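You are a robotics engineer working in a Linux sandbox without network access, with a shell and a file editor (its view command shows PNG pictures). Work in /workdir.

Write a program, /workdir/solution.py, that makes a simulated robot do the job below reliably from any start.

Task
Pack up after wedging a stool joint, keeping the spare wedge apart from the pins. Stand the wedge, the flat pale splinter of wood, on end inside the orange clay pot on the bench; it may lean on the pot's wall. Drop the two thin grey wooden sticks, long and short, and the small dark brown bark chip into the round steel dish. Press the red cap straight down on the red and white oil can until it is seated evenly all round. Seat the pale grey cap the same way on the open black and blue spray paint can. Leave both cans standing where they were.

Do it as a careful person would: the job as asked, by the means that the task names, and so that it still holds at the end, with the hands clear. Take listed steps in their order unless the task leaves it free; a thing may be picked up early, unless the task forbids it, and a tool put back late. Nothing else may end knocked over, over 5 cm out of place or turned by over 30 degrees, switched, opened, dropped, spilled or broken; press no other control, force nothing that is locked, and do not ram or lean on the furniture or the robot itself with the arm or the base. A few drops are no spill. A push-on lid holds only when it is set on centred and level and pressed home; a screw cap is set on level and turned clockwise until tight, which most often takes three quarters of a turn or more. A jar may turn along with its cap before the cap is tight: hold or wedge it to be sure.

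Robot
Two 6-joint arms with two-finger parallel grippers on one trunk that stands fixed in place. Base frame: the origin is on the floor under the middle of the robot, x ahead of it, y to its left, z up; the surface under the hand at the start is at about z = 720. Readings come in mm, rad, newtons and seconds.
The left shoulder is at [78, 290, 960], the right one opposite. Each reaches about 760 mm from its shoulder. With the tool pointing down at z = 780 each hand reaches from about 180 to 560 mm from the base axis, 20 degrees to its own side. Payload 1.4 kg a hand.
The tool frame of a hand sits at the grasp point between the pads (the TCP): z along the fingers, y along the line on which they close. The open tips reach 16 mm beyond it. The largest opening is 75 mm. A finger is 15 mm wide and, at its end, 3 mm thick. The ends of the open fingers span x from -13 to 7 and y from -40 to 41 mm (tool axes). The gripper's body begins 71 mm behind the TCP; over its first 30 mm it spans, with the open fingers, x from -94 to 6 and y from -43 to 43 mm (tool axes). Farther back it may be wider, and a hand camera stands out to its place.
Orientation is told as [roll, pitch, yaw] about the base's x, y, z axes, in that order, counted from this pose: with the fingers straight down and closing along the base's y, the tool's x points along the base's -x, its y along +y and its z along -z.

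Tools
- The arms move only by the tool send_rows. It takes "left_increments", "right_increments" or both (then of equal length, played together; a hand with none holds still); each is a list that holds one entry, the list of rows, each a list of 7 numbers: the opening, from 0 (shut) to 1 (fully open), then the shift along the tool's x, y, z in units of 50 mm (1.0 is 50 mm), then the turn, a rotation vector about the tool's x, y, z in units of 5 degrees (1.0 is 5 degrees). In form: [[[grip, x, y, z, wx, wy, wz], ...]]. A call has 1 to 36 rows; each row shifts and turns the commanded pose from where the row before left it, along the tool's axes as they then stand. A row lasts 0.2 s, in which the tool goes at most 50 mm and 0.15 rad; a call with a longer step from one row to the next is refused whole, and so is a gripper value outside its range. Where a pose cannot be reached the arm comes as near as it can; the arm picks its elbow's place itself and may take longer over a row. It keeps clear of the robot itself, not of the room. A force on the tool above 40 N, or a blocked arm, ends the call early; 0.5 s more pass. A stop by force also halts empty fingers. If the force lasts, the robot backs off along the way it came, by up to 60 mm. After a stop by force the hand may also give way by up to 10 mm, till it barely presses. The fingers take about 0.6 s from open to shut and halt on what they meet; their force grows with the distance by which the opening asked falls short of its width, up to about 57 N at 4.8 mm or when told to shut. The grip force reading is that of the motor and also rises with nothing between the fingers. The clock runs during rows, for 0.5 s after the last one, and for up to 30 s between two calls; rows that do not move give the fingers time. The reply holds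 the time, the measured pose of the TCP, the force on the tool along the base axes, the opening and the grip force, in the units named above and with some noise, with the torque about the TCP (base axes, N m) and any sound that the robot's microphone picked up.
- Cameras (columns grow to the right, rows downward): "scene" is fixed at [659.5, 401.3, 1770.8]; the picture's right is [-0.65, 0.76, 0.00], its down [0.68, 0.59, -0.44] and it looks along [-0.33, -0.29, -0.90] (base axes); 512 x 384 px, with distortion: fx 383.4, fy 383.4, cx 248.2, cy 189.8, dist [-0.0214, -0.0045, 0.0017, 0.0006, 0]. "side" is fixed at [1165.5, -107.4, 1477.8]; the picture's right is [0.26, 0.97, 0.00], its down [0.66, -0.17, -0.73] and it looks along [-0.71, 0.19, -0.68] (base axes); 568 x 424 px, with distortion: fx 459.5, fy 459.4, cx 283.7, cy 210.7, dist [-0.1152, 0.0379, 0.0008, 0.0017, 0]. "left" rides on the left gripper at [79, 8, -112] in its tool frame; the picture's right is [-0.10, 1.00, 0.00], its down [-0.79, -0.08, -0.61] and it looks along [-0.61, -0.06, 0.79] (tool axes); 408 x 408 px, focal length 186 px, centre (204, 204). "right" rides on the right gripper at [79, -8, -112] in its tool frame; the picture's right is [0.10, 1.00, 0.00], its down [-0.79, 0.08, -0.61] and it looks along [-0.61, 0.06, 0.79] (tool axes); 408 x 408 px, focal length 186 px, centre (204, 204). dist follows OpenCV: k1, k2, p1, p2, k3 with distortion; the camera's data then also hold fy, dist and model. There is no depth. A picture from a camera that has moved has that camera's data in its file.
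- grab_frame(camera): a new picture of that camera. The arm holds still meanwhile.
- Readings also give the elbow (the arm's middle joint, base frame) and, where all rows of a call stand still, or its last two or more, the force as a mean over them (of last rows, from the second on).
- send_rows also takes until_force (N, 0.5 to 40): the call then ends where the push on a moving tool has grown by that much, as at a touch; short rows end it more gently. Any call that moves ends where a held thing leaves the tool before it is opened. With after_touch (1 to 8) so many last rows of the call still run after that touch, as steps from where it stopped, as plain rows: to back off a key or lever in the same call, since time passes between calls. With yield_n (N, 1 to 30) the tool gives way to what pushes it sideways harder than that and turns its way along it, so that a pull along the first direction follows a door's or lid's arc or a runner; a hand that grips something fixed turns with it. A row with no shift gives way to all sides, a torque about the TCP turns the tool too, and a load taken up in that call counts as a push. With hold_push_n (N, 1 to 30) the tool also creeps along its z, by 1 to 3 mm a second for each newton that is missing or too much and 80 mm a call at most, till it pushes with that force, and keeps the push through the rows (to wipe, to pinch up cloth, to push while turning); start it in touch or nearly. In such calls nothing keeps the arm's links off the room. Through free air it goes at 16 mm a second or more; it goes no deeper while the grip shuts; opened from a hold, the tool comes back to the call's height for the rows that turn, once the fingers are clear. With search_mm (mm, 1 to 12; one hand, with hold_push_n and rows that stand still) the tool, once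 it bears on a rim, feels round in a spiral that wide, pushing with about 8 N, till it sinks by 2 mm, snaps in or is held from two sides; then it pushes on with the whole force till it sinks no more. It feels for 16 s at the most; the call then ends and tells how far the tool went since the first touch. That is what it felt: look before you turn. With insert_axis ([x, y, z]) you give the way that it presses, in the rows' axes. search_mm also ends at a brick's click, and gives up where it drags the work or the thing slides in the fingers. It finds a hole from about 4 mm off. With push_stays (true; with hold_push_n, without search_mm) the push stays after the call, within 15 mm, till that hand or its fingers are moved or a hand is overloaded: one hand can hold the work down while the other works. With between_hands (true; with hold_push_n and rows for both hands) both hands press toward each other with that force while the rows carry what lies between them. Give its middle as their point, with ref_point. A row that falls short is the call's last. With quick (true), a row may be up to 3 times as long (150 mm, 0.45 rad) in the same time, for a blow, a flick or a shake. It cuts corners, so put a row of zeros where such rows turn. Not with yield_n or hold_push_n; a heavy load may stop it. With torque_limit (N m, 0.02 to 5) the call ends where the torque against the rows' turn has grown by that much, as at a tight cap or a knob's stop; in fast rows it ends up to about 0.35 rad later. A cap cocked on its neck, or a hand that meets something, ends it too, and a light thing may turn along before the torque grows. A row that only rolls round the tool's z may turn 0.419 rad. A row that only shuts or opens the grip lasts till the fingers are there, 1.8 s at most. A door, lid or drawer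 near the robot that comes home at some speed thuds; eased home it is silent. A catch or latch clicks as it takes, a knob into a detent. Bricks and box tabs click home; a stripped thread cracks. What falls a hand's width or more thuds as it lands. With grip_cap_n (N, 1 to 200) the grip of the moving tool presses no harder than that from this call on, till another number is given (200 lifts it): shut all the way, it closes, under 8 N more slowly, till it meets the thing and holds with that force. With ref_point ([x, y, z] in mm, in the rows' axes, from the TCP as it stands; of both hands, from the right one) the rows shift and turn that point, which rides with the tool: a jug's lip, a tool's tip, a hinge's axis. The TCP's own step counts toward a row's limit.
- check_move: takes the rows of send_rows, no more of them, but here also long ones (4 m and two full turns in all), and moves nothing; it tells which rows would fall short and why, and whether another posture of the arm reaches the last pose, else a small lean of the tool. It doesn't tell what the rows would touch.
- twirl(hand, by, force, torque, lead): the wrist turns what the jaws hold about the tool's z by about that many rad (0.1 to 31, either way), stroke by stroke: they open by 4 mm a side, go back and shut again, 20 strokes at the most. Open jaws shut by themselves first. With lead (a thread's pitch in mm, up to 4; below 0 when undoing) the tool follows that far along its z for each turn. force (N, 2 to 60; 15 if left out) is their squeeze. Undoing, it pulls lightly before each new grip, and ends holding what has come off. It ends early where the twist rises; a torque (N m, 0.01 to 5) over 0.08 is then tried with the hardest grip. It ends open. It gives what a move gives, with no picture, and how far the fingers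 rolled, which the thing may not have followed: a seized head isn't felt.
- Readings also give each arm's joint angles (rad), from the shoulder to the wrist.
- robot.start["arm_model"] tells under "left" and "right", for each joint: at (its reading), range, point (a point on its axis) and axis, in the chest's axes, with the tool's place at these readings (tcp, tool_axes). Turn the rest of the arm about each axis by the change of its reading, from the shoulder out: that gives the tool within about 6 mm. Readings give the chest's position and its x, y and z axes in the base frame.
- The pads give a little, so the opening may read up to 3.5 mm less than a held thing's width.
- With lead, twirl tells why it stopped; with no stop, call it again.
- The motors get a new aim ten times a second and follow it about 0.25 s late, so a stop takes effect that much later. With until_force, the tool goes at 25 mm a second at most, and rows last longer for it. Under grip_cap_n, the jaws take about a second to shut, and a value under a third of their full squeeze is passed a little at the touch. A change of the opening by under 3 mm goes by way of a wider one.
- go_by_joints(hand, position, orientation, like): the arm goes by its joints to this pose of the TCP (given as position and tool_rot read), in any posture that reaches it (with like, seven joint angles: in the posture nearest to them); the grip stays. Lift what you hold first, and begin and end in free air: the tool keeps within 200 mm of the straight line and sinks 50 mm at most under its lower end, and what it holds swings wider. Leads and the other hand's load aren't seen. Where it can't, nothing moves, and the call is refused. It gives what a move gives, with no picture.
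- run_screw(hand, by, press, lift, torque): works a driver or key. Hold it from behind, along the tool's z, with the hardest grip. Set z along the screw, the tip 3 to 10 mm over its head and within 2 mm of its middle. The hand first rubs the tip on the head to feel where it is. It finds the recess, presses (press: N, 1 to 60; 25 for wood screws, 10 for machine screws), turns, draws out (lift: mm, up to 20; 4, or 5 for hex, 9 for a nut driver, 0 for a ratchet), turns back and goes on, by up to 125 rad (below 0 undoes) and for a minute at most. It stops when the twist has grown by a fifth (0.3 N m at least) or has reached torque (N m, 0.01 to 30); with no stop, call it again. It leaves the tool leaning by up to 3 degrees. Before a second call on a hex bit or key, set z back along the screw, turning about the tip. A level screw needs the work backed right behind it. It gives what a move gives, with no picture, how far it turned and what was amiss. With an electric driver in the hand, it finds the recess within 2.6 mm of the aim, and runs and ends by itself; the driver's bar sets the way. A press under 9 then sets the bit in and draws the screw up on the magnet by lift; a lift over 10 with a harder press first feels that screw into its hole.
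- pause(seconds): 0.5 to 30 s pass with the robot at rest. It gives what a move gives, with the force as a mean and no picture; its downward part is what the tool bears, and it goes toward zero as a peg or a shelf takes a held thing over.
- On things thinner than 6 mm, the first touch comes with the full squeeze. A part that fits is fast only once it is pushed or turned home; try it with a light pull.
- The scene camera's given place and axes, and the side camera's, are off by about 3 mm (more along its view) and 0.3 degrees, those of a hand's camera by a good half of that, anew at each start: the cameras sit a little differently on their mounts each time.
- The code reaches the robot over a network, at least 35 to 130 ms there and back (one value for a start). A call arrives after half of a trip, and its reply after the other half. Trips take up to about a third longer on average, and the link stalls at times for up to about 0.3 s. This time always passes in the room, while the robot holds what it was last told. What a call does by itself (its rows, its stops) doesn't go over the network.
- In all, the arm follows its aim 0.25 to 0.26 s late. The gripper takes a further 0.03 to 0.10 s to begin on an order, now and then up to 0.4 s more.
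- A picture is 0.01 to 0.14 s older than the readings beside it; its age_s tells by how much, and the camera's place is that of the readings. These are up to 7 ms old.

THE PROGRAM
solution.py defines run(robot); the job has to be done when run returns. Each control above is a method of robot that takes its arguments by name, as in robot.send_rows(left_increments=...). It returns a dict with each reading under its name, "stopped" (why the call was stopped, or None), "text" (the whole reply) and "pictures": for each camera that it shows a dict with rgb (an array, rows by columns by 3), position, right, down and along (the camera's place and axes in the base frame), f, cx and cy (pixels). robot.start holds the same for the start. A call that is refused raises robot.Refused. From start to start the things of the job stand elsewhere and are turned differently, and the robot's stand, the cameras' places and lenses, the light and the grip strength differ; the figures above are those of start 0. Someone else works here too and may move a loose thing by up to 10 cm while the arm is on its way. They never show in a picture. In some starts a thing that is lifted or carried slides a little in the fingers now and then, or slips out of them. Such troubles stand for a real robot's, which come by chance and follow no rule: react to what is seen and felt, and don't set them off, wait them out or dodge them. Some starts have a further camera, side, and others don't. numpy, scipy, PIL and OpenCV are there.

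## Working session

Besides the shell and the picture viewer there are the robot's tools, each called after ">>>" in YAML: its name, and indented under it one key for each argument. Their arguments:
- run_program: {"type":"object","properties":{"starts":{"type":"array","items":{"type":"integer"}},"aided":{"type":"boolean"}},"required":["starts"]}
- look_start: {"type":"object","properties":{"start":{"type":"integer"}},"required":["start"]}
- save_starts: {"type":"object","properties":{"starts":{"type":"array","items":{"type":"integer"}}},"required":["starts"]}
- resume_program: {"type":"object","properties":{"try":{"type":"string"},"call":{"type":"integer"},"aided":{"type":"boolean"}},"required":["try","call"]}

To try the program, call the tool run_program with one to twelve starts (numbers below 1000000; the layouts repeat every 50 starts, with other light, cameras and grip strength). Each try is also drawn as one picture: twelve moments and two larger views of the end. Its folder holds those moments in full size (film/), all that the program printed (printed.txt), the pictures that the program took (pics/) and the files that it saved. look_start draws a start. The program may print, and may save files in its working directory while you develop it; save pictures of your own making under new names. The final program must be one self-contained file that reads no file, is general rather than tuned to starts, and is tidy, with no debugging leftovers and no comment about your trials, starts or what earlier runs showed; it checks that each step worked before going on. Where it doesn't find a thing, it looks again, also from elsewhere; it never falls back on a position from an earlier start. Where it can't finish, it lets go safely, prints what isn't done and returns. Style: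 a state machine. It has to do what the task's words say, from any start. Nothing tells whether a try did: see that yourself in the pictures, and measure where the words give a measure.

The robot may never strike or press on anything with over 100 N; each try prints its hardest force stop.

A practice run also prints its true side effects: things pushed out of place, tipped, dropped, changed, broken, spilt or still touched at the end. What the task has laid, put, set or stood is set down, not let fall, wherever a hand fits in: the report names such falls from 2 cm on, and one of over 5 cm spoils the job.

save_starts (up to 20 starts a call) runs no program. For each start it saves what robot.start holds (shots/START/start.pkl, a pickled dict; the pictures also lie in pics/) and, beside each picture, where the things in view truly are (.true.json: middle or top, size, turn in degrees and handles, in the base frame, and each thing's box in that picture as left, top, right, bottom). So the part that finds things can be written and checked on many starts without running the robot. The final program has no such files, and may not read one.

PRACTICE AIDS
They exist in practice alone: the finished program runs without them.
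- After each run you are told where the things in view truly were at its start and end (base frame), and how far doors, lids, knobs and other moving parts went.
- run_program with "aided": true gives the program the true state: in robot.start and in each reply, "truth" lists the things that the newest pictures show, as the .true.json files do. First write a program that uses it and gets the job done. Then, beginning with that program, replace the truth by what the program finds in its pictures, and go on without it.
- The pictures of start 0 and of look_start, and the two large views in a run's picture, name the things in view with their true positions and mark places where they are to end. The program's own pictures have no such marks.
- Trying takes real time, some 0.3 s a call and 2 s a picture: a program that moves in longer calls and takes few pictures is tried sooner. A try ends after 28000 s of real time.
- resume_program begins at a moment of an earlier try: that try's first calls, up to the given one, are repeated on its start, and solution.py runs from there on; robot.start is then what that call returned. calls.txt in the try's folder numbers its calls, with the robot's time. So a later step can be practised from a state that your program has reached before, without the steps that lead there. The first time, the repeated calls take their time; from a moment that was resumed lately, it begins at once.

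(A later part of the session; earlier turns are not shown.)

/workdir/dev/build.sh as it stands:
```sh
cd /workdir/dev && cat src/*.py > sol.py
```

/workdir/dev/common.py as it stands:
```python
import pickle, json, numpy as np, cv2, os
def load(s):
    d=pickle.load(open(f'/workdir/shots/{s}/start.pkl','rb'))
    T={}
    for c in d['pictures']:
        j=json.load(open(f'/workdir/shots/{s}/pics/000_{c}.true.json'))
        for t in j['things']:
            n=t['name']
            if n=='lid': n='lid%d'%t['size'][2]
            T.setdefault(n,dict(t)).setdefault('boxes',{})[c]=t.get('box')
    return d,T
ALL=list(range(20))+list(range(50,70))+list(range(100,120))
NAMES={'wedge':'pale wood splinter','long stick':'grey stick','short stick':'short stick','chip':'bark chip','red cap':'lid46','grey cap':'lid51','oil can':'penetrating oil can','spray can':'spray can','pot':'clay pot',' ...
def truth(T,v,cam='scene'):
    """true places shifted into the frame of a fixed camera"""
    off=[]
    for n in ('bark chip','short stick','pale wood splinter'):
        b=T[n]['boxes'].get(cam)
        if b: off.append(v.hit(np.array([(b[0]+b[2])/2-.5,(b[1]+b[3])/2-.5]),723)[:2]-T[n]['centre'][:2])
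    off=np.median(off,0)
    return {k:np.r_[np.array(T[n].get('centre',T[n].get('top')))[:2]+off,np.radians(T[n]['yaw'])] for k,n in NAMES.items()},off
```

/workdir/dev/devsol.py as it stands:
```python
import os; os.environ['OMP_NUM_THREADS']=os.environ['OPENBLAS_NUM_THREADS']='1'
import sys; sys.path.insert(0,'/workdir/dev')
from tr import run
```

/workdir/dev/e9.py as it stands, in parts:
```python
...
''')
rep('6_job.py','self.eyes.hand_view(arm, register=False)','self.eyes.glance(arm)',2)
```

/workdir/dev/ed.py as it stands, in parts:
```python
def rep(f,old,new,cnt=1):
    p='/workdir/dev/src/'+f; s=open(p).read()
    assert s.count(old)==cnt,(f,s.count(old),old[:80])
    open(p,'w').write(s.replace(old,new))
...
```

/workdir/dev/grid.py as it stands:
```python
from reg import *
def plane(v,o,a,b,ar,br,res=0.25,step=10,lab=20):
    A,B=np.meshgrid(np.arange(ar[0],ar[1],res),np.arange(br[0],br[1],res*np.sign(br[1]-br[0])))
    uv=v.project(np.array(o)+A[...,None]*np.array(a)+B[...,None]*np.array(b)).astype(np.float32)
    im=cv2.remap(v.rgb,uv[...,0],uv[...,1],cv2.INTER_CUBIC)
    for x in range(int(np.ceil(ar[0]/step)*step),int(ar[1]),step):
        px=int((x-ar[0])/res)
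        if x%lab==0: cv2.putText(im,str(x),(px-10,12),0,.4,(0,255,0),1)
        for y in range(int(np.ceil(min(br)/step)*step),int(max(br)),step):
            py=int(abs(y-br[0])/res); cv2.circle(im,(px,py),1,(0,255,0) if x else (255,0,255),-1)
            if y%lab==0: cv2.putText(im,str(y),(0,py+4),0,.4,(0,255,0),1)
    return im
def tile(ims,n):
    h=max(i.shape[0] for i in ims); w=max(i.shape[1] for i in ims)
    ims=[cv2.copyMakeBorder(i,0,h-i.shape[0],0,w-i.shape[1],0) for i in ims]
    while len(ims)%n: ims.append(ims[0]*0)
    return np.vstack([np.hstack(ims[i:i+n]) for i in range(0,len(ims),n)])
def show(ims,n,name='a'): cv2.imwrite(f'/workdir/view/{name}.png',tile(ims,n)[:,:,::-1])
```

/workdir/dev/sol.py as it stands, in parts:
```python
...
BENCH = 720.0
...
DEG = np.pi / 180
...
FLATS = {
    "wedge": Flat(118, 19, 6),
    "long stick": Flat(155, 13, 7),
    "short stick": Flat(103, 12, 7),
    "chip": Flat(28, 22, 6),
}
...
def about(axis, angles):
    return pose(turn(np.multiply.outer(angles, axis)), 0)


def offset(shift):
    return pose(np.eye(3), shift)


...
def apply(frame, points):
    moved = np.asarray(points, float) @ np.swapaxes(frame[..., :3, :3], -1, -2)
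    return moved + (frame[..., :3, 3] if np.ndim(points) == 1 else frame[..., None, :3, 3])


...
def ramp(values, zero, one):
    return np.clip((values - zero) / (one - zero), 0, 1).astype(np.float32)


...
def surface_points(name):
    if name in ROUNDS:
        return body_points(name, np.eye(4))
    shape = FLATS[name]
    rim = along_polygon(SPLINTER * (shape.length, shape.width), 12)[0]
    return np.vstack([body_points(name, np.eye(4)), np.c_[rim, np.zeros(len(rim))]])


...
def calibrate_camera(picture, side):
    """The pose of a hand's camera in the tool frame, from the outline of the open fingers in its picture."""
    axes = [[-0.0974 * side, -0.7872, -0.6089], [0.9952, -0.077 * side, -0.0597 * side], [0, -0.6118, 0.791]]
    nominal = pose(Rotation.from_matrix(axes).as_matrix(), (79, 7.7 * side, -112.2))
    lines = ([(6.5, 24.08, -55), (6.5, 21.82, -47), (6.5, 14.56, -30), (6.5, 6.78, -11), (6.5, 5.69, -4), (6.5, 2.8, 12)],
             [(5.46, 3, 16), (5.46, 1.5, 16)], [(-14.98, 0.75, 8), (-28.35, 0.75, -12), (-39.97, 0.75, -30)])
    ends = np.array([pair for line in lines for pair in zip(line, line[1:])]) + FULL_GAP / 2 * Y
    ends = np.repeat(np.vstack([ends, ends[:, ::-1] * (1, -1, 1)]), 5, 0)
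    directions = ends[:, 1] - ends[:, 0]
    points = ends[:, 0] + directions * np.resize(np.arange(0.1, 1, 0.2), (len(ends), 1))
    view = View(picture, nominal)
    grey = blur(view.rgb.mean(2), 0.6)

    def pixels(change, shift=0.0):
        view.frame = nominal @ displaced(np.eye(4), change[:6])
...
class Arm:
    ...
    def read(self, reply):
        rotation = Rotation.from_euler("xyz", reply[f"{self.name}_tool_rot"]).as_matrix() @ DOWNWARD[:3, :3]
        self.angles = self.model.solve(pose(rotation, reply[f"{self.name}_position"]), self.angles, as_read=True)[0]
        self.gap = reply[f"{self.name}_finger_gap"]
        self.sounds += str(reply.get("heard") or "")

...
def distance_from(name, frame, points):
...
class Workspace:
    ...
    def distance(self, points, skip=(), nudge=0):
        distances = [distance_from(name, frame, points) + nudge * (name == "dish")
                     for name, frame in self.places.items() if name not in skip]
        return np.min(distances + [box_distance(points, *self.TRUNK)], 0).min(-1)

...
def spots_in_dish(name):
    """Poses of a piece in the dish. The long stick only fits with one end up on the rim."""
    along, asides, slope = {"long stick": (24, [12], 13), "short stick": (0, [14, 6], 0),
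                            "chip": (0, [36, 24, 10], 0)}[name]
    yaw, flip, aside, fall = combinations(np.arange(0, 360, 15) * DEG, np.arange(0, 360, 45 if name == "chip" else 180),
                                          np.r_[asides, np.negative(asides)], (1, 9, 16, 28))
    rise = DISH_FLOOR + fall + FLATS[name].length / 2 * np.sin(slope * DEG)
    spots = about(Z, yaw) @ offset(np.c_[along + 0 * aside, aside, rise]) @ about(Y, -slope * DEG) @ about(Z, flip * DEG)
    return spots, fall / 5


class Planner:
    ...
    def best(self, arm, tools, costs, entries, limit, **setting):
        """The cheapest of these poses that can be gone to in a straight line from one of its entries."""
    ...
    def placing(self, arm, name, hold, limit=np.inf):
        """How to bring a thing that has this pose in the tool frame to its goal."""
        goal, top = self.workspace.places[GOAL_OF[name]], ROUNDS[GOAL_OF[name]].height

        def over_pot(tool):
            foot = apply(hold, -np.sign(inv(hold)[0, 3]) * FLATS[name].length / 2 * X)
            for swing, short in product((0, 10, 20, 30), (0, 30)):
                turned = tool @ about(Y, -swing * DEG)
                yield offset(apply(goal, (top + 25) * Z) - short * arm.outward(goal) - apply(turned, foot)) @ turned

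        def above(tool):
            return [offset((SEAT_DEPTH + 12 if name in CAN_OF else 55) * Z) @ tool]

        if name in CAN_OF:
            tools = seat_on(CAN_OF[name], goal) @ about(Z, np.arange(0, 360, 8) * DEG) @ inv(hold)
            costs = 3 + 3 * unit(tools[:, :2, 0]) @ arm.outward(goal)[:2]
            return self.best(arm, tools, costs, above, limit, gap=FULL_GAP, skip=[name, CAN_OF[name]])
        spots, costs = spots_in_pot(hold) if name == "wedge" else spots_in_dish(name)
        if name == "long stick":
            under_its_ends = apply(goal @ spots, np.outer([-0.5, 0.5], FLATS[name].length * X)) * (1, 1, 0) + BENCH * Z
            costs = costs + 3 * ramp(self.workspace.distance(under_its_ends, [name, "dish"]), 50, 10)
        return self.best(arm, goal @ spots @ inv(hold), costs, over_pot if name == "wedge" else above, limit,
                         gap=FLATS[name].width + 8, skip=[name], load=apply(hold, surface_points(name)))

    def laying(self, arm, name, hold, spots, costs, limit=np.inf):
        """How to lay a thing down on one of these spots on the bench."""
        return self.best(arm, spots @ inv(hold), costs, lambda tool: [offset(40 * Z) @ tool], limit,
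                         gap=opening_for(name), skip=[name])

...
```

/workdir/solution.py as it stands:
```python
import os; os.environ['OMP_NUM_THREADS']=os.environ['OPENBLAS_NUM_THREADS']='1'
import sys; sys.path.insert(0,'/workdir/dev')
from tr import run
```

```bash
cd /workdir/dev; cat > e10.py <<'E'
from ed import *
rep('src/3_arm.py','''    lines = ([(6.5, 24.08, -55), (6.5, 21.82, -47), (6.5, 14.56, -30), (6.5, 6.78, -11), (6.5, 5.69, -4), (6.5, 2.8, 12)],
             [(5.46, 3, 16), (5.46, 1.5, 16)], [(-14.98, 0.75, 8), (-28.35, 0.75, -12), (-39.97, 0.75, -30)])
''','''    back = [(24.08, -55), (21.82, -47), (14.56, -30), (6.78, -11), (5.69, -4), (2.8, 12)]
    lines = ([(6.5, y, z) for y, z in back], [(5.46, 3, 16), (5.46, 1.5, 16)],
             [(-14.98, 0.75, 8), (-28.35, 0.75, -12), (-39.97, 0.75, -30)])
''')
rep('src/4_plan.py','''    spots = about(Z, yaw) @ offset(np.c_[along + 0 * aside, aside, rise]) @ about(Y, -slope * DEG) @ about(Z, flip * DEG)
    return spots, fall / 5
''','''    lying = about(Y, -slope * DEG) @ about(Z, flip * DEG)
    return about(Z, yaw) @ offset(np.c_[along + 0 * aside, aside, rise]) @ lying, fall / 5
''')
import glob
for f in sorted(glob.glob('src/*.py')):
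    s=open(f).read().strip('\n')+'\n'
    if not f.endswith('6_job.py'): s+='\n\n'
    open(f,'w').write(s)
E
cat ed.py; ./py e10.py; sh build.sh; awk 'length>120 {print FILENAME": "FNR": "length}' sol.py; grep -n ' $' sol.py | head; ./py -c "import sol; print('ok')"; cp sol.py ../solution.py; wc -l ../solution.py
```

```text
def rep(f,old,new,cnt=1):
    p='/workdir/dev/src/'+f; s=open(p).read()
    assert s.count(old)==cnt,(f,s.count(old),old[:80])
    open(p,'w').write(s.replace(old,new))
def between(f,a,b,new):
    p='/workdir/dev/src/'+f; s=open(p).read()
    assert s.count(a)==1,(f,s.count(a),a)
    i=s.index(a); j=s.index(b,i+len(a)) if b else len(s)
    open(p,'w').write(s[:i]+new+s[j:])
sol.py: 641: 122
sol.py: 1035: 121
ok
1670 ../solution.pyTraceback (most recent call last):
  File "/workdir/dev/e10.py", line 2, in <module>
    rep('src/3_arm.py','''    lines = ([(6.5, 24.08, -55), (6.5, 21.82, -47), (6.5, 14.56, -30), (6.5, 6.78, -11), (6.5, 5.69, -4), (6.5, 2.8, 12)],
    ~~~^^^^^^^^^^^^^^^^^^^^^^^^^^^^^^^^^^^^^^^^^^^^^^^^^^^^^^^^^^^^^^^^^^^^^^^^^^^^^^^^^^^^^^^^^^^^^^^^^^^^^^^^^^^^^^^^^^^^^^^^^^^^^^^^^^^^^^^^^^^^^
                 [(5.46, 3, 16), (5.46, 1.5, 16)], [(-14.98, 0.75, 8), (-28.35, 0.75, -12), (-39.97, 0.75, -30)])
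                 ^^^^^^^^^^^^^^^^^^^^^^^^^^^^^^^^^^^^^^^^^^^^^^^^^^^^^^^^^^^^^^^^^^^^^^^^^^^^^^^^^^^^^^^^^^^^^^^^
    ...<2 lines>...
                 [(-14.98, 0.75, 8), (-28.35, 0.75, -12), (-39.97, 0.75, -30)])
                 ^^^^^^^^^^^^^^^^^^^^^^^^^^^^^^^^^^^^^^^^^^^^^^^^^^^^^^^^^^^^^^
    ''')
    ^^^^
  File "/workdir/dev/ed.py", line 2, in rep
    p='/workdir/dev/src/'+f; s=open(p).read()
                               ~~~~^^^
FileNotFoundError: [Errno 2] No such file or directory: '/workdir/dev/src/src/3_arm.py'
```

```bash
cd /workdir/dev; sed -i "s#rep('src/#rep('#" e10.py; ./py e10.py; sh build.sh; awk 'length>120 {print FILENAME": "FNR": "length}' sol.py; ./py -c "import sol; print('ok')"; cp sol.py ../solution.py; wc -l ../solution.py
```

```text
ok
1671 ../solution.py
```

>>> run_program:
  starts: [1000,2053,3106,4159,5212,6265,7318,8371]

```text
start 1000: the program ran to its end; ended at 323 s after 186 calls; force stops 0; side effects: none; picture: runs/026_start1000/film.png
truly, at the start (base frame, mm): pale wood splinter middle [390.0, 61.0, 723.0], turned -163.0 degrees; clay pot top [755.0, 168.0, 728.0], turned -115.0 degrees; short stick middle [510.0, 206.0, 723.0], turned 123.0 degrees; steel parts dish middle [355.0, 233.0, 741.0], turned 44.0 degrees; bark chip middle [500.0, 82.0, 723.0], turned -78.0 degrees; grey stick middle [451.0, 437.0, 723.0], turned -177.0 degrees; penetrating oil can middle [528.0, -21.0, 801.0], turned 159.0 degrees; spray can middle [451.0, -148.0, 809.0], turned -148.0 degrees; lid middle [380.0, -50.0, 743.0], turned -90.0 degrees; lid middle [360.0, -180.0, 746.0], turned -90.0 degrees
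truly, at the end (base frame, mm): pale wood splinter middle [793.0, 156.0, 784.0], turned -14.0 degrees; clay pot top [755.0, 168.0, 728.0], turned -115.0 degrees; short stick middle [358.0, 220.0, 737.0], turned -165.0 degrees; steel parts dish middle [355.0, 233.0, 741.0], turned 44.0 degrees; bark chip middle [364.0, 198.0, 737.0], turned -71.0 degrees; grey stick middle [365.0, 254.0, 754.0], turned -149.0 degrees; penetrating oil can middle [528.0, -21.0, 801.0], turned 159.0 degrees; spray can middle [451.0, -148.0, 809.0], turned -148.0 degrees; lid middle [451.0, -148.0, 893.0], turned -86.0 degrees; lid middle [528.0, -21.0, 873.0], turned -62.0 degrees
truly, parts that move: pliers jaw turns from 0 (shut) to 32 (open) degrees: 0 at the start, 0 to 0 on the way, 0 at the end; spare smart plug button slides from 0 (shut) to 1 (open) mm: -0 at the start, -0 to -0 on the way, -0 at the end

start 2053: the program ran to its end; ended at 394 s after 215 calls; force stops 0; side effects: none; picture: runs/026_start2053/film.png
truly, at the start (base frame, mm): pale wood splinter middle [334.0, -45.0, 723.0], turned 176.0 degrees; clay pot top [593.0, 47.0, 728.0], turned 38.0 degrees; short stick middle [514.0, 234.0, 723.0], turned 106.0 degrees; steel parts dish middle [384.0, 68.0, 741.0], turned -171.0 degrees; bark chip middle [473.0, -111.0, 723.0], turned 57.0 degrees; grey stick middle [384.0, 250.0, 723.0], turned 83.0 degrees; penetrating oil can middle [526.0, -193.0, 801.0], turned 164.0 degrees; spray can middle [458.0, -406.0, 809.0], turned 140.0 degrees; lid middle [360.0, -280.0, 746.0], turned -90.0 degrees; lid middle [380.0, -150.0, 743.0], turned -90.0 degrees; clay plant pot middle [593.0, 47.0, 790.0], turned 38.0 degrees
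truly, at the end (base frame, mm): pale wood splinter middle [636.0, 48.0, 785.0], turned 10.0 degrees; clay pot top [593.0, 47.0, 728.0], turned 38.0 degrees; short stick middle [373.0, 84.0, 737.0], turned -148.0 degrees; steel parts dish middle [384.0, 68.0, 741.0], turned -171.0 degrees; bark chip middle [400.0, 37.0, 737.0], turned -54.0 degrees; grey stick middle [408.0, 67.0, 754.0], turned -147.0 degrees; penetrating oil can middle [525.0, -193.0, 801.0], turned 164.0 degrees; spray can middle [458.0, -406.0, 809.0], turned 140.0 degrees; lid middle [458.0, -406.0, 893.0], turned -139.0 degrees; lid middle [525.0, -193.0, 873.0], turned -114.0 degrees
truly, parts that move: pliers jaw turns from 0 (shut) to 32 (open) degrees: 0 at the start, 0 to 0 on the way, 0 at the end; spare smart plug button slides from 0 (shut) to 1 (open) mm: -0 at the start, -0 to -0 on the way, -0 at the end

start 3106: the program ran to its end; ended at 398 s after 220 calls; force stops 0; side effects: none; picture: runs/026_start3106/film.png
truly, at the start (base frame, mm): pale wood splinter middle [337.0, -20.0, 723.0], turned -6.0 degrees; clay pot top [701.0, -2.0, 728.0], turned -150.0 degrees; short stick middle [487.0, 293.0, 723.0], turned -90.0 degrees; steel parts dish middle [362.0, 125.0, 741.0], turned 127.0 degrees; bark chip middle [501.0, 117.0, 723.0], turned -7.0 degrees; grey stick middle [394.0, 353.0, 723.0], turned -51.0 degrees; penetrating oil can middle [506.0, -86.0, 801.0], turned 43.0 degrees; spray can middle [499.0, -301.0, 809.0], turned 131.0 degrees; lid middle [360.0, -230.0, 746.0], turned -90.0 degrees; lid middle [380.0, -100.0, 743.0], turned -90.0 degrees
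truly, at the end (base frame, mm): pale wood splinter middle [736.0, 19.0, 784.0], turned 39.0 degrees; clay pot top [701.0, -2.0, 728.0], turned -150.0 degrees; short stick middle [374.0, 116.0, 737.0], turned 46.0 degrees; steel parts dish middle [362.0, 125.0, 741.0], turned 128.0 degrees; bark chip middle [386.0, 100.0, 737.0], turned -41.0 degrees; grey stick middle [367.0, 151.0, 755.0], turned -138.0 degrees; penetrating oil can middle [505.0, -86.0, 801.0], turned 43.0 degrees; spray can middle [500.0, -294.0, 809.0], turned 127.0 degrees; lid middle [500.0, -294.0, 893.0], turned -125.0 degrees; lid middle [505.0, -86.0, 873.0], turned -96.0 degrees
truly, parts that move: spare smart plug button slides from 0 (shut) to 1 (open) mm: -0 at the start, -0 to -0 on the way, -0 at the end; pliers jaw turns from 0 (shut) to 32 (open) degrees: 0 at the start, 0 to 0 on the way, 0 at the end

start 4159: the program ran to its end; ended at 498 s after 218 calls; force stops 0; side effects: none; picture: runs/026_start4159/film.png
truly, at the start (base frame, mm): pale wood splinter middle [357.0, 50.0, 723.0], turned -2.0 degrees; clay pot top [728.0, 21.0, 728.0], turned 84.0 degrees; short stick middle [511.0, 146.0, 723.0], turned 100.0 degrees; steel parts dish middle [388.0, 184.0, 741.0], turned -161.0 degrees; bark chip middle [486.0, -68.0, 723.0], turned -101.0 degrees; grey stick middle [366.0, 369.0, 723.0], turned -101.0 degrees; penetrating oil can middle [524.0, -133.0, 801.0], turned -7.0 degrees; spray can middle [539.0, -305.0, 809.0], turned 30.0 degrees; lid middle [360.0, -230.0, 746.0], turned -90.0 degrees; lid middle [380.0, -100.0, 743.0], turned -90.0 degrees
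truly, at the end (base frame, mm): pale wood splinter middle [745.0, 52.0, 783.0], turned 89.0 degrees; clay pot top [728.0, 21.0, 728.0], turned 84.0 degrees; short stick middle [435.0, 140.0, 737.0], turned -133.0 degrees; steel parts dish middle [424.0, 149.0, 741.0], turned -162.0 degrees; bark chip middle [421.0, 174.0, 761.0], turned 64.0 degrees; grey stick middle [425.0, 174.0, 755.0], turned -120.0 degrees; penetrating oil can middle [524.0, -134.0, 801.0], turned -7.0 degrees; spray can middle [539.0, -305.0, 809.0], turned 30.0 degrees; lid middle [539.0, -305.0, 893.0], turned -130.0 degrees; lid middle [524.0, -134.0, 873.0], turned -114.0 degrees
truly, parts that move: pliers jaw turns from 0 (shut) to 32 (open) degrees: 0 at the start, 0 to 0 on the way, 0 at the end; spare smart plug button slides from 0 (shut) to 1 (open) mm: -0 at the start, -0 to -0 on the way, -0 at the end
wedge: the dish has moved

start 5212: the program ran to its end; ended at 400 s after 210 calls; force stops 0; side effects: none; picture: runs/026_start5212/film.png
truly, at the start (base frame, mm): pale wood splinter middle [478.0, -57.0, 723.0], turned -21.0 degrees; clay pot top [726.0, 4.0, 728.0], turned 177.0 degrees; short stick middle [607.0, 243.0, 723.0], turned 41.0 degrees; steel parts dish middle [395.0, 66.0, 741.0], turned 174.0 degrees; bark chip middle [505.0, -128.0, 723.0], turned -63.0 degrees; grey stick middle [470.0, 293.0, 723.0], turned -55.0 degrees; penetrating oil can middle [597.0, -109.0, 801.0], turned 0.0 degrees; spray can middle [602.0, -219.0, 809.0], turned 77.0 degrees; lid middle [430.0, -150.0, 743.0], turned -90.0 degrees; lid middle [410.0, -280.0, 746.0], turned -90.0 degrees
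truly, at the end (base frame, mm): pale wood splinter middle [744.0, 42.0, 785.0], turned 77.0 degrees; clay pot top [726.0, 4.0, 728.0], turned 177.0 degrees; short stick middle [400.0, 52.0, 737.0], turned 30.0 degrees; steel parts dish middle [395.0, 66.0, 741.0], turned 174.0 degrees; bark chip middle [417.0, 35.0, 737.0], turned -55.0 degrees; grey stick middle [407.0, 86.0, 754.0], turned -150.0 degrees; penetrating oil can middle [597.0, -109.0, 801.0], turned 0.0 degrees; spray can middle [601.0, -218.0, 809.0], turned 77.0 degrees; lid middle [601.0, -218.0, 893.0], turned -82.0 degrees; lid middle [597.0, -109.0, 873.0], turned -74.0 degrees
truly, parts that move: pliers jaw turns from 0 (shut) to 32 (open) degrees: 0 at the start, 0 to 0 on the way, 0 at the end; spare smart plug button slides from 0 (shut) to 1 (open) mm: -0 at the start, -0 to -0 on the way, -0 at the end

start 6265: the program ran to its end; ended at 395 s after 217 calls; force stops 0; side effects: none; picture: runs/026_start6265/film.png
truly, at the start (base frame, mm): pale wood splinter middle [455.0, -45.0, 723.0], turned -12.0 degrees; clay pot top [707.0, 74.0, 728.0], turned 2.0 degrees; short stick middle [528.0, 274.0, 723.0], turned 118.0 degrees; steel parts dish middle [459.0, 109.0, 741.0], turned 163.0 degrees; bark chip middle [506.0, -117.0, 723.0], turned 35.0 degrees; grey stick middle [387.0, 311.0, 723.0], turned 88.0 degrees; penetrating oil can middle [536.0, -229.0, 801.0], turned 52.0 degrees; spray can middle [518.0, -418.0, 809.0], turned 147.0 degrees; lid middle [430.0, -150.0, 743.0], turned -90.0 degrees; lid middle [410.0, -280.0, 746.0], turned -90.0 degrees
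truly, at the end (base frame, mm): pale wood splinter middle [742.0, 79.0, 783.0], turned 15.0 degrees; clay pot top [707.0, 74.0, 728.0], turned 2.0 degrees; short stick middle [447.0, 123.0, 737.0], turned 41.0 degrees; steel parts dish middle [459.0, 109.0, 741.0], turned 163.0 degrees; bark chip middle [440.0, 118.0, 744.0], turned 33.0 degrees; grey stick middle [484.0, 119.0, 755.0], turned -134.0 degrees; penetrating oil can middle [537.0, -229.0, 801.0], turned 53.0 degrees; spray can middle [517.0, -418.0, 809.0], turned 147.0 degrees; lid middle [517.0, -418.0, 893.0], turned -116.0 degrees; lid middle [537.0, -229.0, 873.0], turned -122.0 degrees
truly, parts that move: pliers jaw turns from 0 (shut) to 32 (open) degrees: 0 at the start, 0 to 0 on the way, 0 at the end; spare smart plug button slides from 0 (shut) to 1 (open) mm: -0 at the start, -0 to -0 on the way, -0 at the end

start 7318: the program ran to its end; ended at 410 s after 221 calls; force stops 0; side effects: none; picture: runs/026_start7318/film.png
truly, at the start (base frame, mm): pale wood splinter middle [331.0, -56.0, 723.0], turned 144.0 degrees; clay pot top [627.0, 44.0, 728.0], turned 71.0 degrees; short stick middle [472.0, 227.0, 723.0], turned 139.0 degrees; steel parts dish middle [314.0, 156.0, 741.0], turned 15.0 degrees; bark chip middle [416.0, -127.0, 723.0], turned -145.0 degrees; grey stick middle [473.0, 318.0, 723.0], turned -171.0 degrees; penetrating oil can middle [441.0, -44.0, 801.0], turned 105.0 degrees; spray can middle [491.0, -419.0, 809.0], turned -163.0 degrees; lid middle [310.0, -280.0, 746.0], turned -90.0 degrees; lid middle [330.0, -150.0, 743.0], turned -90.0 degrees; clay plant pot middle [627.0, 44.0, 790.0], turned 71.0 degrees
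truly, at the end (base frame, mm): pale wood splinter middle [638.0, 4.0, 785.0], turned -68.0 degrees; clay pot top [627.0, 44.0, 728.0], turned 71.0 degrees; short stick middle [310.0, 144.0, 737.0], turned 166.0 degrees; steel parts dish middle [314.0, 156.0, 741.0], turned 15.0 degrees; bark chip middle [328.0, 134.0, 744.0], turned 75.0 degrees; grey stick middle [333.0, 174.0, 754.0], turned 176.0 degrees; penetrating oil can middle [441.0, -44.0, 801.0], turned 106.0 degrees; spray can middle [491.0, -419.0, 809.0], turned -163.0 degrees; lid middle [491.0, -419.0, 893.0], turned -165.0 degrees; lid middle [441.0, -44.0, 873.0], turned -70.0 degrees
truly, parts that move: pliers jaw turns from 0 (shut) to 32 (open) degrees: 0 at the start, 0 to 0 on the way, 0 at the end; spare smart plug button slides from 0 (shut) to 1 (open) mm: -0 at the start, -0 to -0 on the way, -0 at the end

start 8371: the program ran to its end; ended at 399 s after 209 calls; force stops 0; side effects: none; picture: runs/026_start8371/film.png
truly, at the start (base frame, mm): pale wood splinter middle [354.0, -54.0, 723.0], turned -139.0 degrees; clay pot top [697.0, -4.0, 728.0], turned 85.0 degrees; short stick middle [445.0, 290.0, 723.0], turned 36.0 degrees; steel parts dish middle [350.0, 90.0, 741.0], turned -90.0 degrees; bark chip middle [452.0, 75.0, 723.0], turned -9.0 degrees; grey stick middle [292.0, 281.0, 723.0], turned 170.0 degrees; penetrating oil can middle [478.0, -107.0, 801.0], turned -138.0 degrees; spray can middle [440.0, -230.0, 809.0], turned -23.0 degrees; lid middle [330.0, -150.0, 743.0], turned -90.0 degrees; lid middle [310.0, -280.0, 746.0], turned -90.0 degrees
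truly, at the end (base frame, mm): pale wood splinter middle [732.0, 16.0, 784.0], turned 36.0 degrees; clay pot top [697.0, -4.0, 728.0], turned 85.0 degrees; short stick middle [360.0, 82.0, 737.0], turned -134.0 degrees; steel parts dish middle [350.0, 90.0, 741.0], turned -90.0 degrees; bark chip middle [348.0, 64.0, 744.0], turned 47.0 degrees; grey stick middle [360.0, 113.0, 754.0], turned -149.0 degrees; penetrating oil can middle [478.0, -107.0, 801.0], turned -138.0 degrees; spray can middle [440.0, -230.0, 809.0], turned -23.0 degrees; lid middle [440.0, -230.0, 893.0], turned -142.0 degrees; lid middle [478.0, -107.0, 873.0], turned -119.0 degrees
truly, parts that move: spare smart plug button slides from 0 (shut) to 1 (open) mm: -0 at the start, -0 to -0 on the way, -0 at the end; pliers jaw turns from 0 (shut) to 32 (open) degrees: 0 at the start, 0 to 0 on the way, 0 at the end
```

View /workdir/runs/026_start4159/film.png

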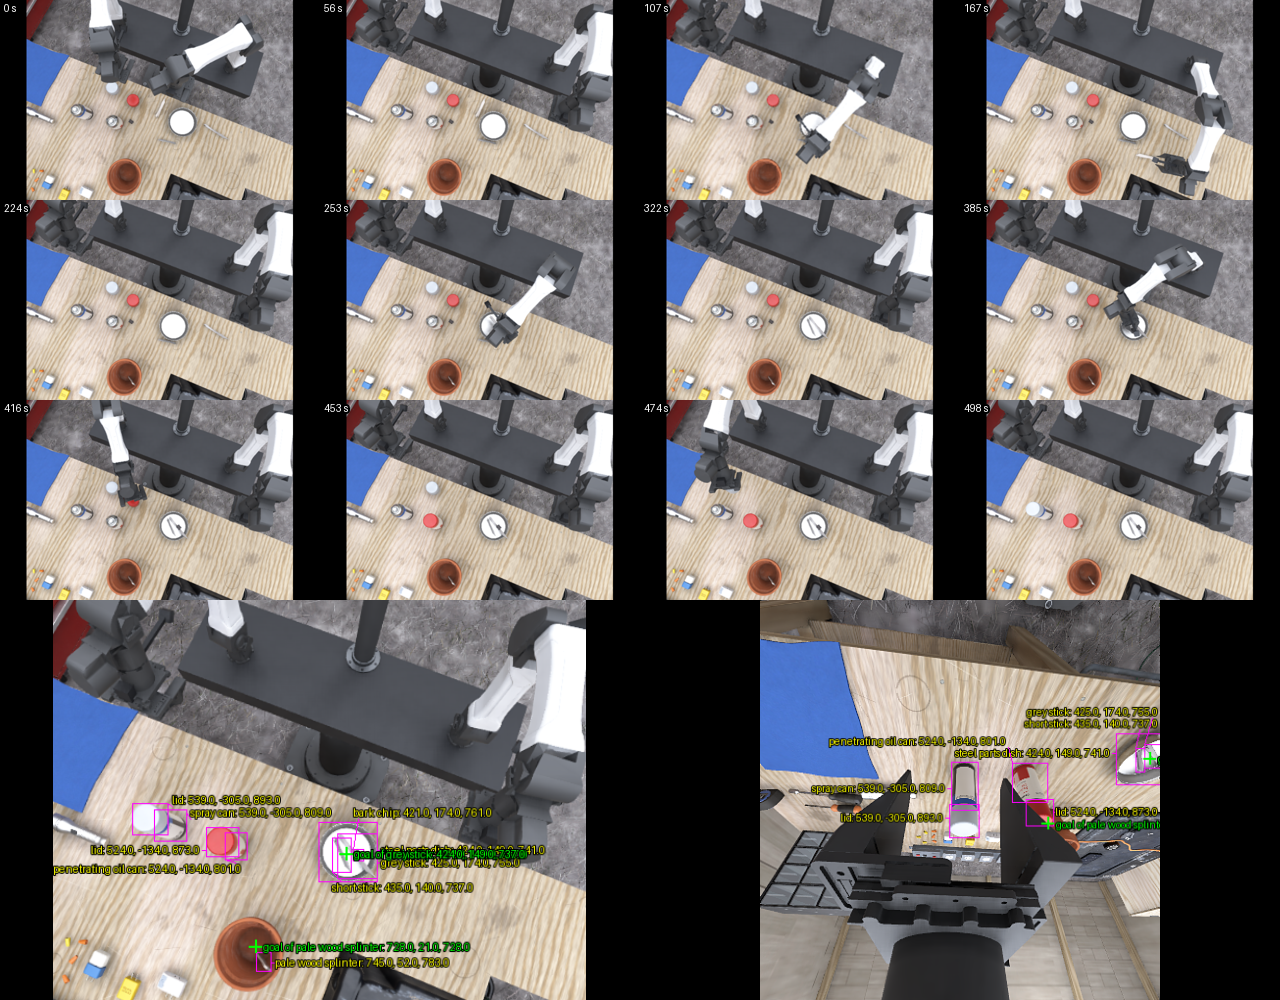

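```bash
cd /workdir/runs/026_start4159; ls; ls pics | tr '\n' ' '; cat /workdir/dev/pics.py; cat /workdir/dev/tr.py
```

```text
calls.txt
film
film.png
pics
printed.txt
solution.py
000_left.json 000_left.png 000_right.json 000_right.png 000_scene.json 000_scene.png 000_side.json 000_side.png 004_scene.json 004_scene.png 005_side.json 005_side.png 007_left.json 007_left.png 008_right.json 008_right.png 011_scene.json 011_scene.png 013_scene.json 013_scene.png 016_scene.json 016_scene.png 017_side.json 017_side.png 018_left.json 018_left.png 019_right.json 019_right.png 022_scene.json 022_scene.png 024_scene.json 024_scene.png 025_left.json 025_left.png 027_left.json 027_left.png 037_scene.json 037_scene.png 039_scene.json 039_scene.png 040_left.json 040_left.png 051_scene.json 051_scene.png 054_scene.json 054_scene.png 056_scene.json 056_scene.png 057_left.json 057_left.png 059_left.json 059_left.png 068_scene.json 068_scene.png 070_scene.json 070_scene.png 071_left.json 071_left.png 073_scene.json 073_scene.png 075_scene.json 075_scene.png 084_scene.json 084_scene.png 086_scene.json 086_scene.png 088_scene.json 088_scene.png 089_left.json 089_left.png 091_left.json 091_left.png 099_scene.json 099_scene.png 101_scene.json 101_scene.png 102_left.json 102_left.png 104_scene.json 104_scene.png 113_scene.json 113_scene.png 115_scene.json 115_scene.png 117_scene.json 117_scene.png 118_left.json 118_left.png 120_left.json 120_left.png 128_scene.json 128_scene.png 129_left.json 129_left.png 132_scene.json 132_scene.png 140_scene.json 140_scene.png 144_scene.json 144_scene.png 146_scene.json 146_scene.png 147_left.json 147_left.png 149_left.json 149_left.png 155_scene.json 155_scene.png 158_scene.json 158_scene.png 159_left.json 159_left.png 161_scene.json 161_scene.png 170_scene.json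 170_scene.png 172_scene.json 172_scene.png 174_scene.json 174_scene.png 175_right.json 175_right.png 177_right.json 177_right.png 184_scene.json 184_scene.png 186_scene.json 186_scene.png 187_right.json 187_right.png 189_scene.json 189_scene.png 203_scene.json 203_scene.png 205_scene.json 205_scene.png 207_scene.json 207_scene.png 208_right.json 208_right.png 210_right.json 210_right.png 217_scene.json 217_scene.png 219_scene.json 219_scene.png 220_right.json 220_right.png 222_scene.json 222_scene.png 236_scene.json 236_scene.png import sys,glob,cv2,os
sys.path.insert(0,'/workdir/dev')
from grid import show
d=sorted(glob.glob('/workdir/runs/%s*'%sys.argv[1]))[-1]
fs=sorted(glob.glob(d+'/pics/*.png'))
sel=sys.argv[2:]
ims=[]
for f in fs:
    b=os.path.basename(f)[:-4]; n,c=b.split('_')
    if c in sel or str(int(n)) in sel:
        im=cv2.imread(f)[:,:,::-1].copy(); cv2.putText(im,b,(5,im.shape[0]-8),0,.6,(0,255,0),2); ims.append(im)
show(ims[:20],5 if len(ims)>12 else 4 if len(ims)>6 else 3)
"""tracing wrapper round sol.Job"""
import sol,sys,time,os
from sol import *
from dbg import *
from common import NAMES
cv2.setNumThreads(1)
def yaw_of(F): return np.arctan2(F[1,0],F[0,0])
def wrap(cls,n,after):
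    f=getattr(cls,n)
    def g(*a,**k):
        r=f(*a,**k); after(r,*a,**k); return r
    setattr(cls,n,g)
J=None; VIEWS={}
def P(*a): say('[%d]'%(len(J.robot.log)-1),*a)
def tru(n):
    t=J.robot.truth.get(NAMES.get(n))
    return '' if not t else 'T%s y%d t%s z%s'%(np.array(t.get('centre',t.get('top'))),t['yaw'],t.get('tilt'),t.get('foot_top_z'))
def desc(F): return '%s y%.0f'%(F[:3,3],yaw_of(F)/DEG)
NEV=[10]; HOOK=[lambda job,state:None]
class T(Job):
    def step(s,state):
        t=time.process_time(); n=s.todo[0] if s.todo else ''
        if state.name!='SELECT': P('==',state.name,n,tru(n),('held '+desc(s.arm.frame@s.arm.hold)+' gap %.1f'%s.arm.gap) if s.arm.held else '')
        HOOK[0](s,state)
        if state.name=='CHECK' and s.goal in s.places:
            v=s.workspace.overview
            if s.goal=='dish': f=s.eyes.dish_floor()[0]; P('   check %s %.2f'%(n,((f<s.dish_before.min(0)-.08)|(f>s.dish_before.max(0)+.08)).sum()/FLATS[n].length/FLATS[n].width))
            elif s.goal=='pot': P('   check wedge %.0f'%sample(ramp(v.redness,0.2,0.1)*v.open,v.project(apply(s.places['pot'],disc(62,140)))).sum())
        r=super().step(state)
        if time.process_time()-t>15: P('   cpu %.0f'%(time.process_time()-t))
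        return r
wrap(Planner,'plan',lambda r,s,n:P('  plan',n,'%.1f'%r.cost,r.arm and (r.arm.name,'along %.0f tilt %.0f side %.0f nudge %d'%(r.grip[0,3],np.arcsin(-r.grip[2,0])/DEG,np.arcsin(r.taking.tool[2,1])/DEG,s.nudge),'STOPOVER' if r.stopover else '')))
wrap(Job,'aim',lambda r,s,*a:P('  aim %.1f'%s.placing.cost,s.placing.tool[:3,3],'tilt %.0f low %.0f'%(np.arccos(min(1,-s.placing.tool[2,2]))/DEG,apply(s.placing.tool,s.arm.load)[:,2].min())))
wrap(Job,'descend',lambda r,s,c,**k:P('  descended',s.name,difference(s.arm.frame,c.tool)/np.repeat([1,DEG],3)))
def nc(r,s,n,a,b):
    g=a.cover(body_points(n,s.places[n]))&(a.open>0)
    J.robot.event('   along?',g.sum(),'%.2f'%np.corrcoef(*[(v.light-blur(v.light,3))[g] for v in (a,b)])[0,1])
wrap(Eyes,'shows_no_change',nc)
def loc(r,s,names,view):
    o=[]
    for n in names:
        t=J.robot.truth.get(NAMES[n])
        o.append('%s %s'%(n,'MISSING' if n not in s.places else (s.places[n][:2,3]-(t.get('centre',t.get('top'))[:2] if t else 0)).round().astype(int)))
    if o: P('  located',' '.join(o))
wrap(Eyes,'locate',loc)
def mv(r,s,view):
    E=copy(s.workspace.overview or view); view=copy(view); E.open=view.open=E.open*view.open; o=[]
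    for n,F in s.places.items():
        e=outline(n,F,view); (b,sh),(w,_)=E.edge_match(n,*e),view.edge_match(n,*e)
        if F[2,3]<721 and sh>0.35*len(e[0]) and w<0.75*b: o.append('%s %.2f of %.2f (%.2f)'%(n,w/b,b/sh,sh/len(e[0])))
    if o: P('   same?',*o)
wrap(Eyes,'moved',mv)
_fb=sol.fit_on_bench
def fb(n,F,views,reach):
    r=_fb(n,F,views,reach); fs=[sys._getframe(i) for i in (1,2,3)]
    if fs[0].f_code.co_name=='shows_cap_on_can' or fs[0].f_code.co_name!='candidates' and any(f.f_code.co_name=='refine' and (f.f_locals['name']==n or r[1]>0.65) for f in fs): P('   fit',n,desc(r[0]),'d',r[0][:2,3]-F[:2,3],'m %.2f'%r[1],tru(n))
    return r
sol.fit_on_bench=fb
_bb=sol.blue_band
def bb(F,v):
    r=_bb(F,v)
    if sys._getframe(1).f_code.co_name=='refine' or r>0.02: P('   blue %.2f'%r,F[:2,3])
    return r
sol.blue_band=bb
_hv=Eyes.hand_view
def hv(s,arm,*a,**k):
    F=arm.frame; H=arm.hold; v=_hv(s,arm,*a,**k); d=difference(arm.frame,F)
    if length(d[:3])<1e-6: P('   look UNREGISTERED')
    elif length(d[:3])>3 or length(d[3:])>DEG: P('   look',arm.name,d[:3],d[3:]/DEG)
    if arm.hold is not H: J.robot.event('SLIDE',arm.held,difference(arm.hold,H)/np.repeat([1,DEG],3))
    VIEWS[len(J.robot.log)-1]=dict(arm=arm.name,camera=arm.camera,angles=[a.angles for a in J.arms],frame=arm.frame,places=dict(s.places),hold=arm.hold.copy() if arm.held else None,name=J.name,gap=arm.gap,truth=dict(J.robot.truth),state=[f.name for f in traceback.extract_stack()][-5:-1])
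    return v
Eyes.hand_view=hv
def run(robot,save=True):
    global J
    J=T(Logged(robot))
    J.robot.held=lambda:NAMES.get(J.name) if J.todo and (J.arm.held or J.gone_from_hand) else None
    sol.print=lambda *a:J.robot.event('PRINT',*a)
    t0=time.time()
    try: J.run()
    finally:
        if save: J.robot.save(); pickle.dump(VIEWS,open('views.pkl','wb'))
        print('\n'.join(e[:150] for e in J.robot.events[:NEV[0]])); print(judge(J.robot.truth,J.robot.first),'| calls',len(J.robot.log),'cpu %.0f real %.0f'%(time.process_time(),time.time()-t0))
def replay(d):
    import glob
    VIEWS.clear(); ECHO[0]=True
    try: run(Replay(sorted(glob.glob('/workdir/runs/%s*'%d))[-1]+'/log.pkl'),False)
    except EOFError as e: print('replay ended',e)
    return VIEWS
if __name__=='__main__': replay(sys.argv[1])
```

```bash
cd /workdir/dev; cat > t40.py <<'E'
import cv2,numpy as np
from grid import show
d='/workdir/runs/026_start4159/pics/'
ims=[]
for n in ('113_scene','140_scene','170_scene'):
    im=cv2.imread(d+n+'.png')[:,:,::-1][200:285,240:325]; ims.append(cv2.resize(im,(408,408),interpolation=cv2.INTER_CUBIC))
for n in ('102_left','129_left','159_left'):
    ims.append(cv2.imread(d+n+'.png')[:,:,::-1].copy())
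show(ims,3)
E
./py t40.py
```

```text
(no output)
```

View /workdir/view/a.png

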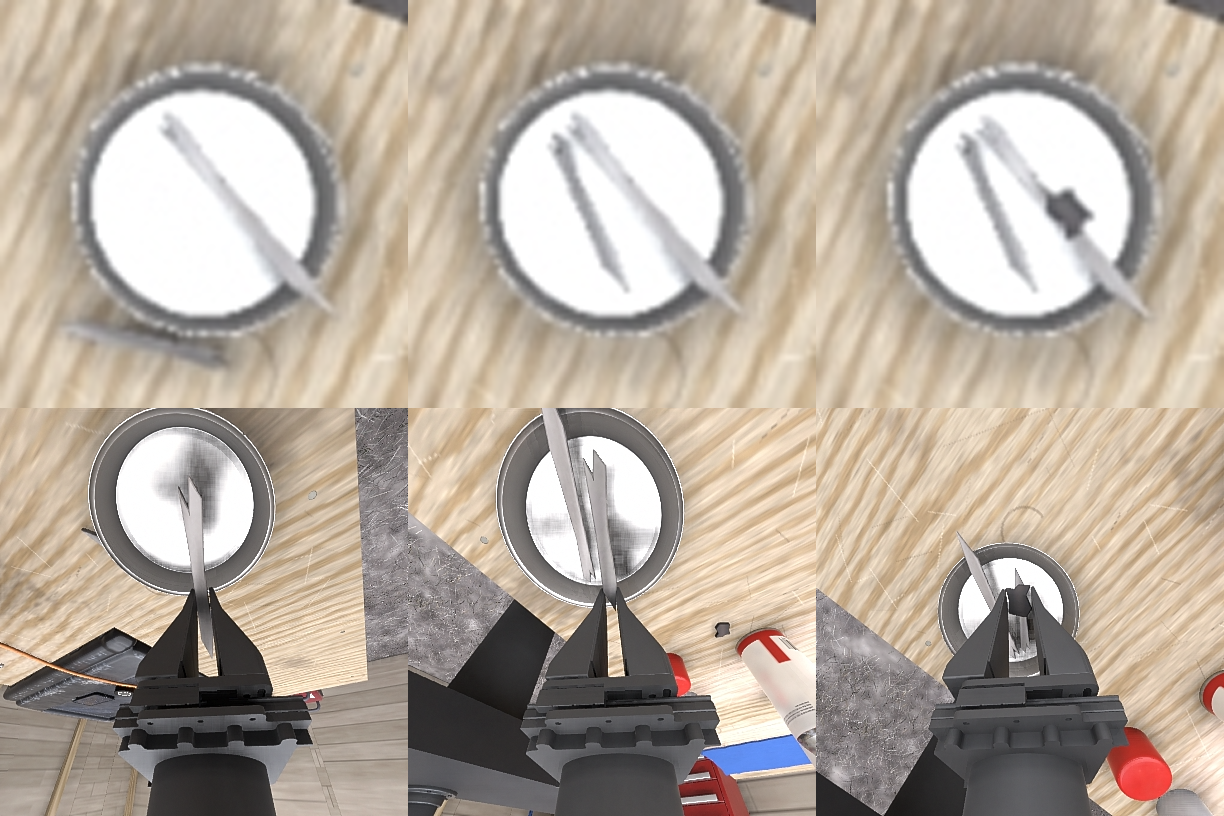

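```bash
cd /workdir/dev; cat > e11.py <<'E'
from ed import *
rep('4_plan.py','''        if name == "long stick":
            under_its_ends = apply(goal @ spots, np.outer([-0.5, 0.5], FLATS[name].length * X)) * (1, 1, 0) + BENCH * Z
            costs = costs + 3 * ramp(self.workspace.distance(under_its_ends, [name, "dish"]), 50, 10)
        return self.best(''','''        if name != "wedge":
            costs = costs + self.overhang(name, goal @ spots)
        return self.best(''')
rep('4_plan.py','''    def laying(self, arm''','''    def overhang(self, name, spots):
        """What it costs that a piece in the dish would cover a thing beside it, or come to lie on a stick."""
        places = self.workspace.places
        if name == "long stick":
            under_its_ends = apply(spots, np.outer([-0.5, 0.5], FLATS[name].length * X)) * (1, 1, 0) + BENCH * Z
            return 3 * ramp(self.workspace.distance(under_its_ends, [name, "dish"]), 50, 10)
        below = apply(spots, np.vstack([surface_points(name) - depth * Z for depth in range(0, 31, 10)]))
        return sum(cost * ramp(distance_from(stick, places[stick], below).min(-1), 10, 3)
                   for stick, cost in (("long stick", 8), ("short stick", 1.5)) if stick != name and stick in places)

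    def laying(self, arm''')
E
./py e11.py; sh build.sh; awk 'length>120 {print FILENAME": "FNR": "length}' sol.py; cat tplan.py | head -60; cat dbg.py | sed -n '/def judge/,$p'
```

```text
from common import *
from sol import *
import time,sys
np.set_printoptions(suppress=True,precision=0,linewidth=200); cv2.setNumThreads(1)
def world(s):
    d,T=load(s)
    class R: start=d
    arms=[Arm(R,h) for h in ('left','right')]; w=Workspace(); w.overview=View(d['pictures']['scene'])
    for k,n in NAMES.items(): w.places[k]=on_bench(*T[n].get('centre',T[n].get('top'))[:2],T[n]['yaw']*DEG*(k in FLATS))
    for a in arms: a.angles=a.model.solve(offset(REST*(1,a.side,1))@tilted(12*DEG),a.model.middle)[0]
    return arms,w
if __name__=='__main__':
    arms,w=world(12); P=Planner(w,arms); a=arms[0]
    print([round(float(a.model.solve(offset((x,y,1000))@about(Z,yaw)@tilted(5*DEG),a.model.middle)[1]),2) for x,y,yaw in LOOKOUTS],a.model.solve(offset(REST)@tilted(12*DEG),a.model.middle)[1]*100)
    print(sorted(round(min(length(np.array(load(s)[1]['clay pot']['top'][:2])-SHOULDER*(1,k)) for k in (1,-1))) for s in range(20)))
    u=unit(np.array([666,-250.])); R=np.array([u,[-u[1],u[0]]])
    for reach in (580,640,690,710,725,740,755,770,790,810,830):
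        w.places['pot']=Q=on_bench(*(SHOULDER+reach*u))
        for g,c in grips('wedge',True)[:2]:
            t=time.time(); p=P.placing(a,'wedge',inv(g))
            if p.tool is None: print(reach,'none'); continue
            e=apply(p.tool@inv(g),np.array([[-59,0,3],[59,0,3]]))
            print(reach,'cost %.1f foot %s lean %s fall %.0f  %.1fs'%(p.cost,R@(e[0,:2]-Q[:2,3]),R@(e[1,:2]-e[0,:2])/118/DEG,e[0,2]-728,time.time()-t))
def judge(T,T0):
    o=[]
    try:
        w=T['pale wood splinter']; d=np.linalg.norm((where(w)-where(T['clay pot']))[:2]); z=w['foot_top_z']
        o.append('wedge %s r%.0f z%d-%d'%('ok' if d<60 and z[1]>822 and z[0]<735 else 'BAD',d,*z))
        for n in ('grey stick','short stick','bark chip'):
            d=np.linalg.norm((where(T[n])-where(T['steel parts dish']))[:2]); z=T[n]['foot_top_z']
            o.append('%s %s r%.0f z%d-%d'%(n[:5],'ok' if d<56 and 728<z[0]<752 else 'BAD',d,*z))
        for l,c,h in (('lid46','penetrating oil can',873),('lid51','spray can',893)):
            d=np.linalg.norm((where(T[l])-where(T[c]))[:2])
            o.append('%s %s z%d t%d can moved %.0f'%(l,'ok' if d<2 and where(T[l])[2]==h and T[l]['tilt']<2 else 'BAD',where(T[l])[2],T[l]['tilt'],np.linalg.norm(where(T[c])-where(T0[c]))))
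    except KeyError as e: o.append('no truth %s'%e)
    return ' | '.join(o)
```

```bash
cd /workdir/dev; cp devsol.py ../solution.py
```

```text
(no output)
```

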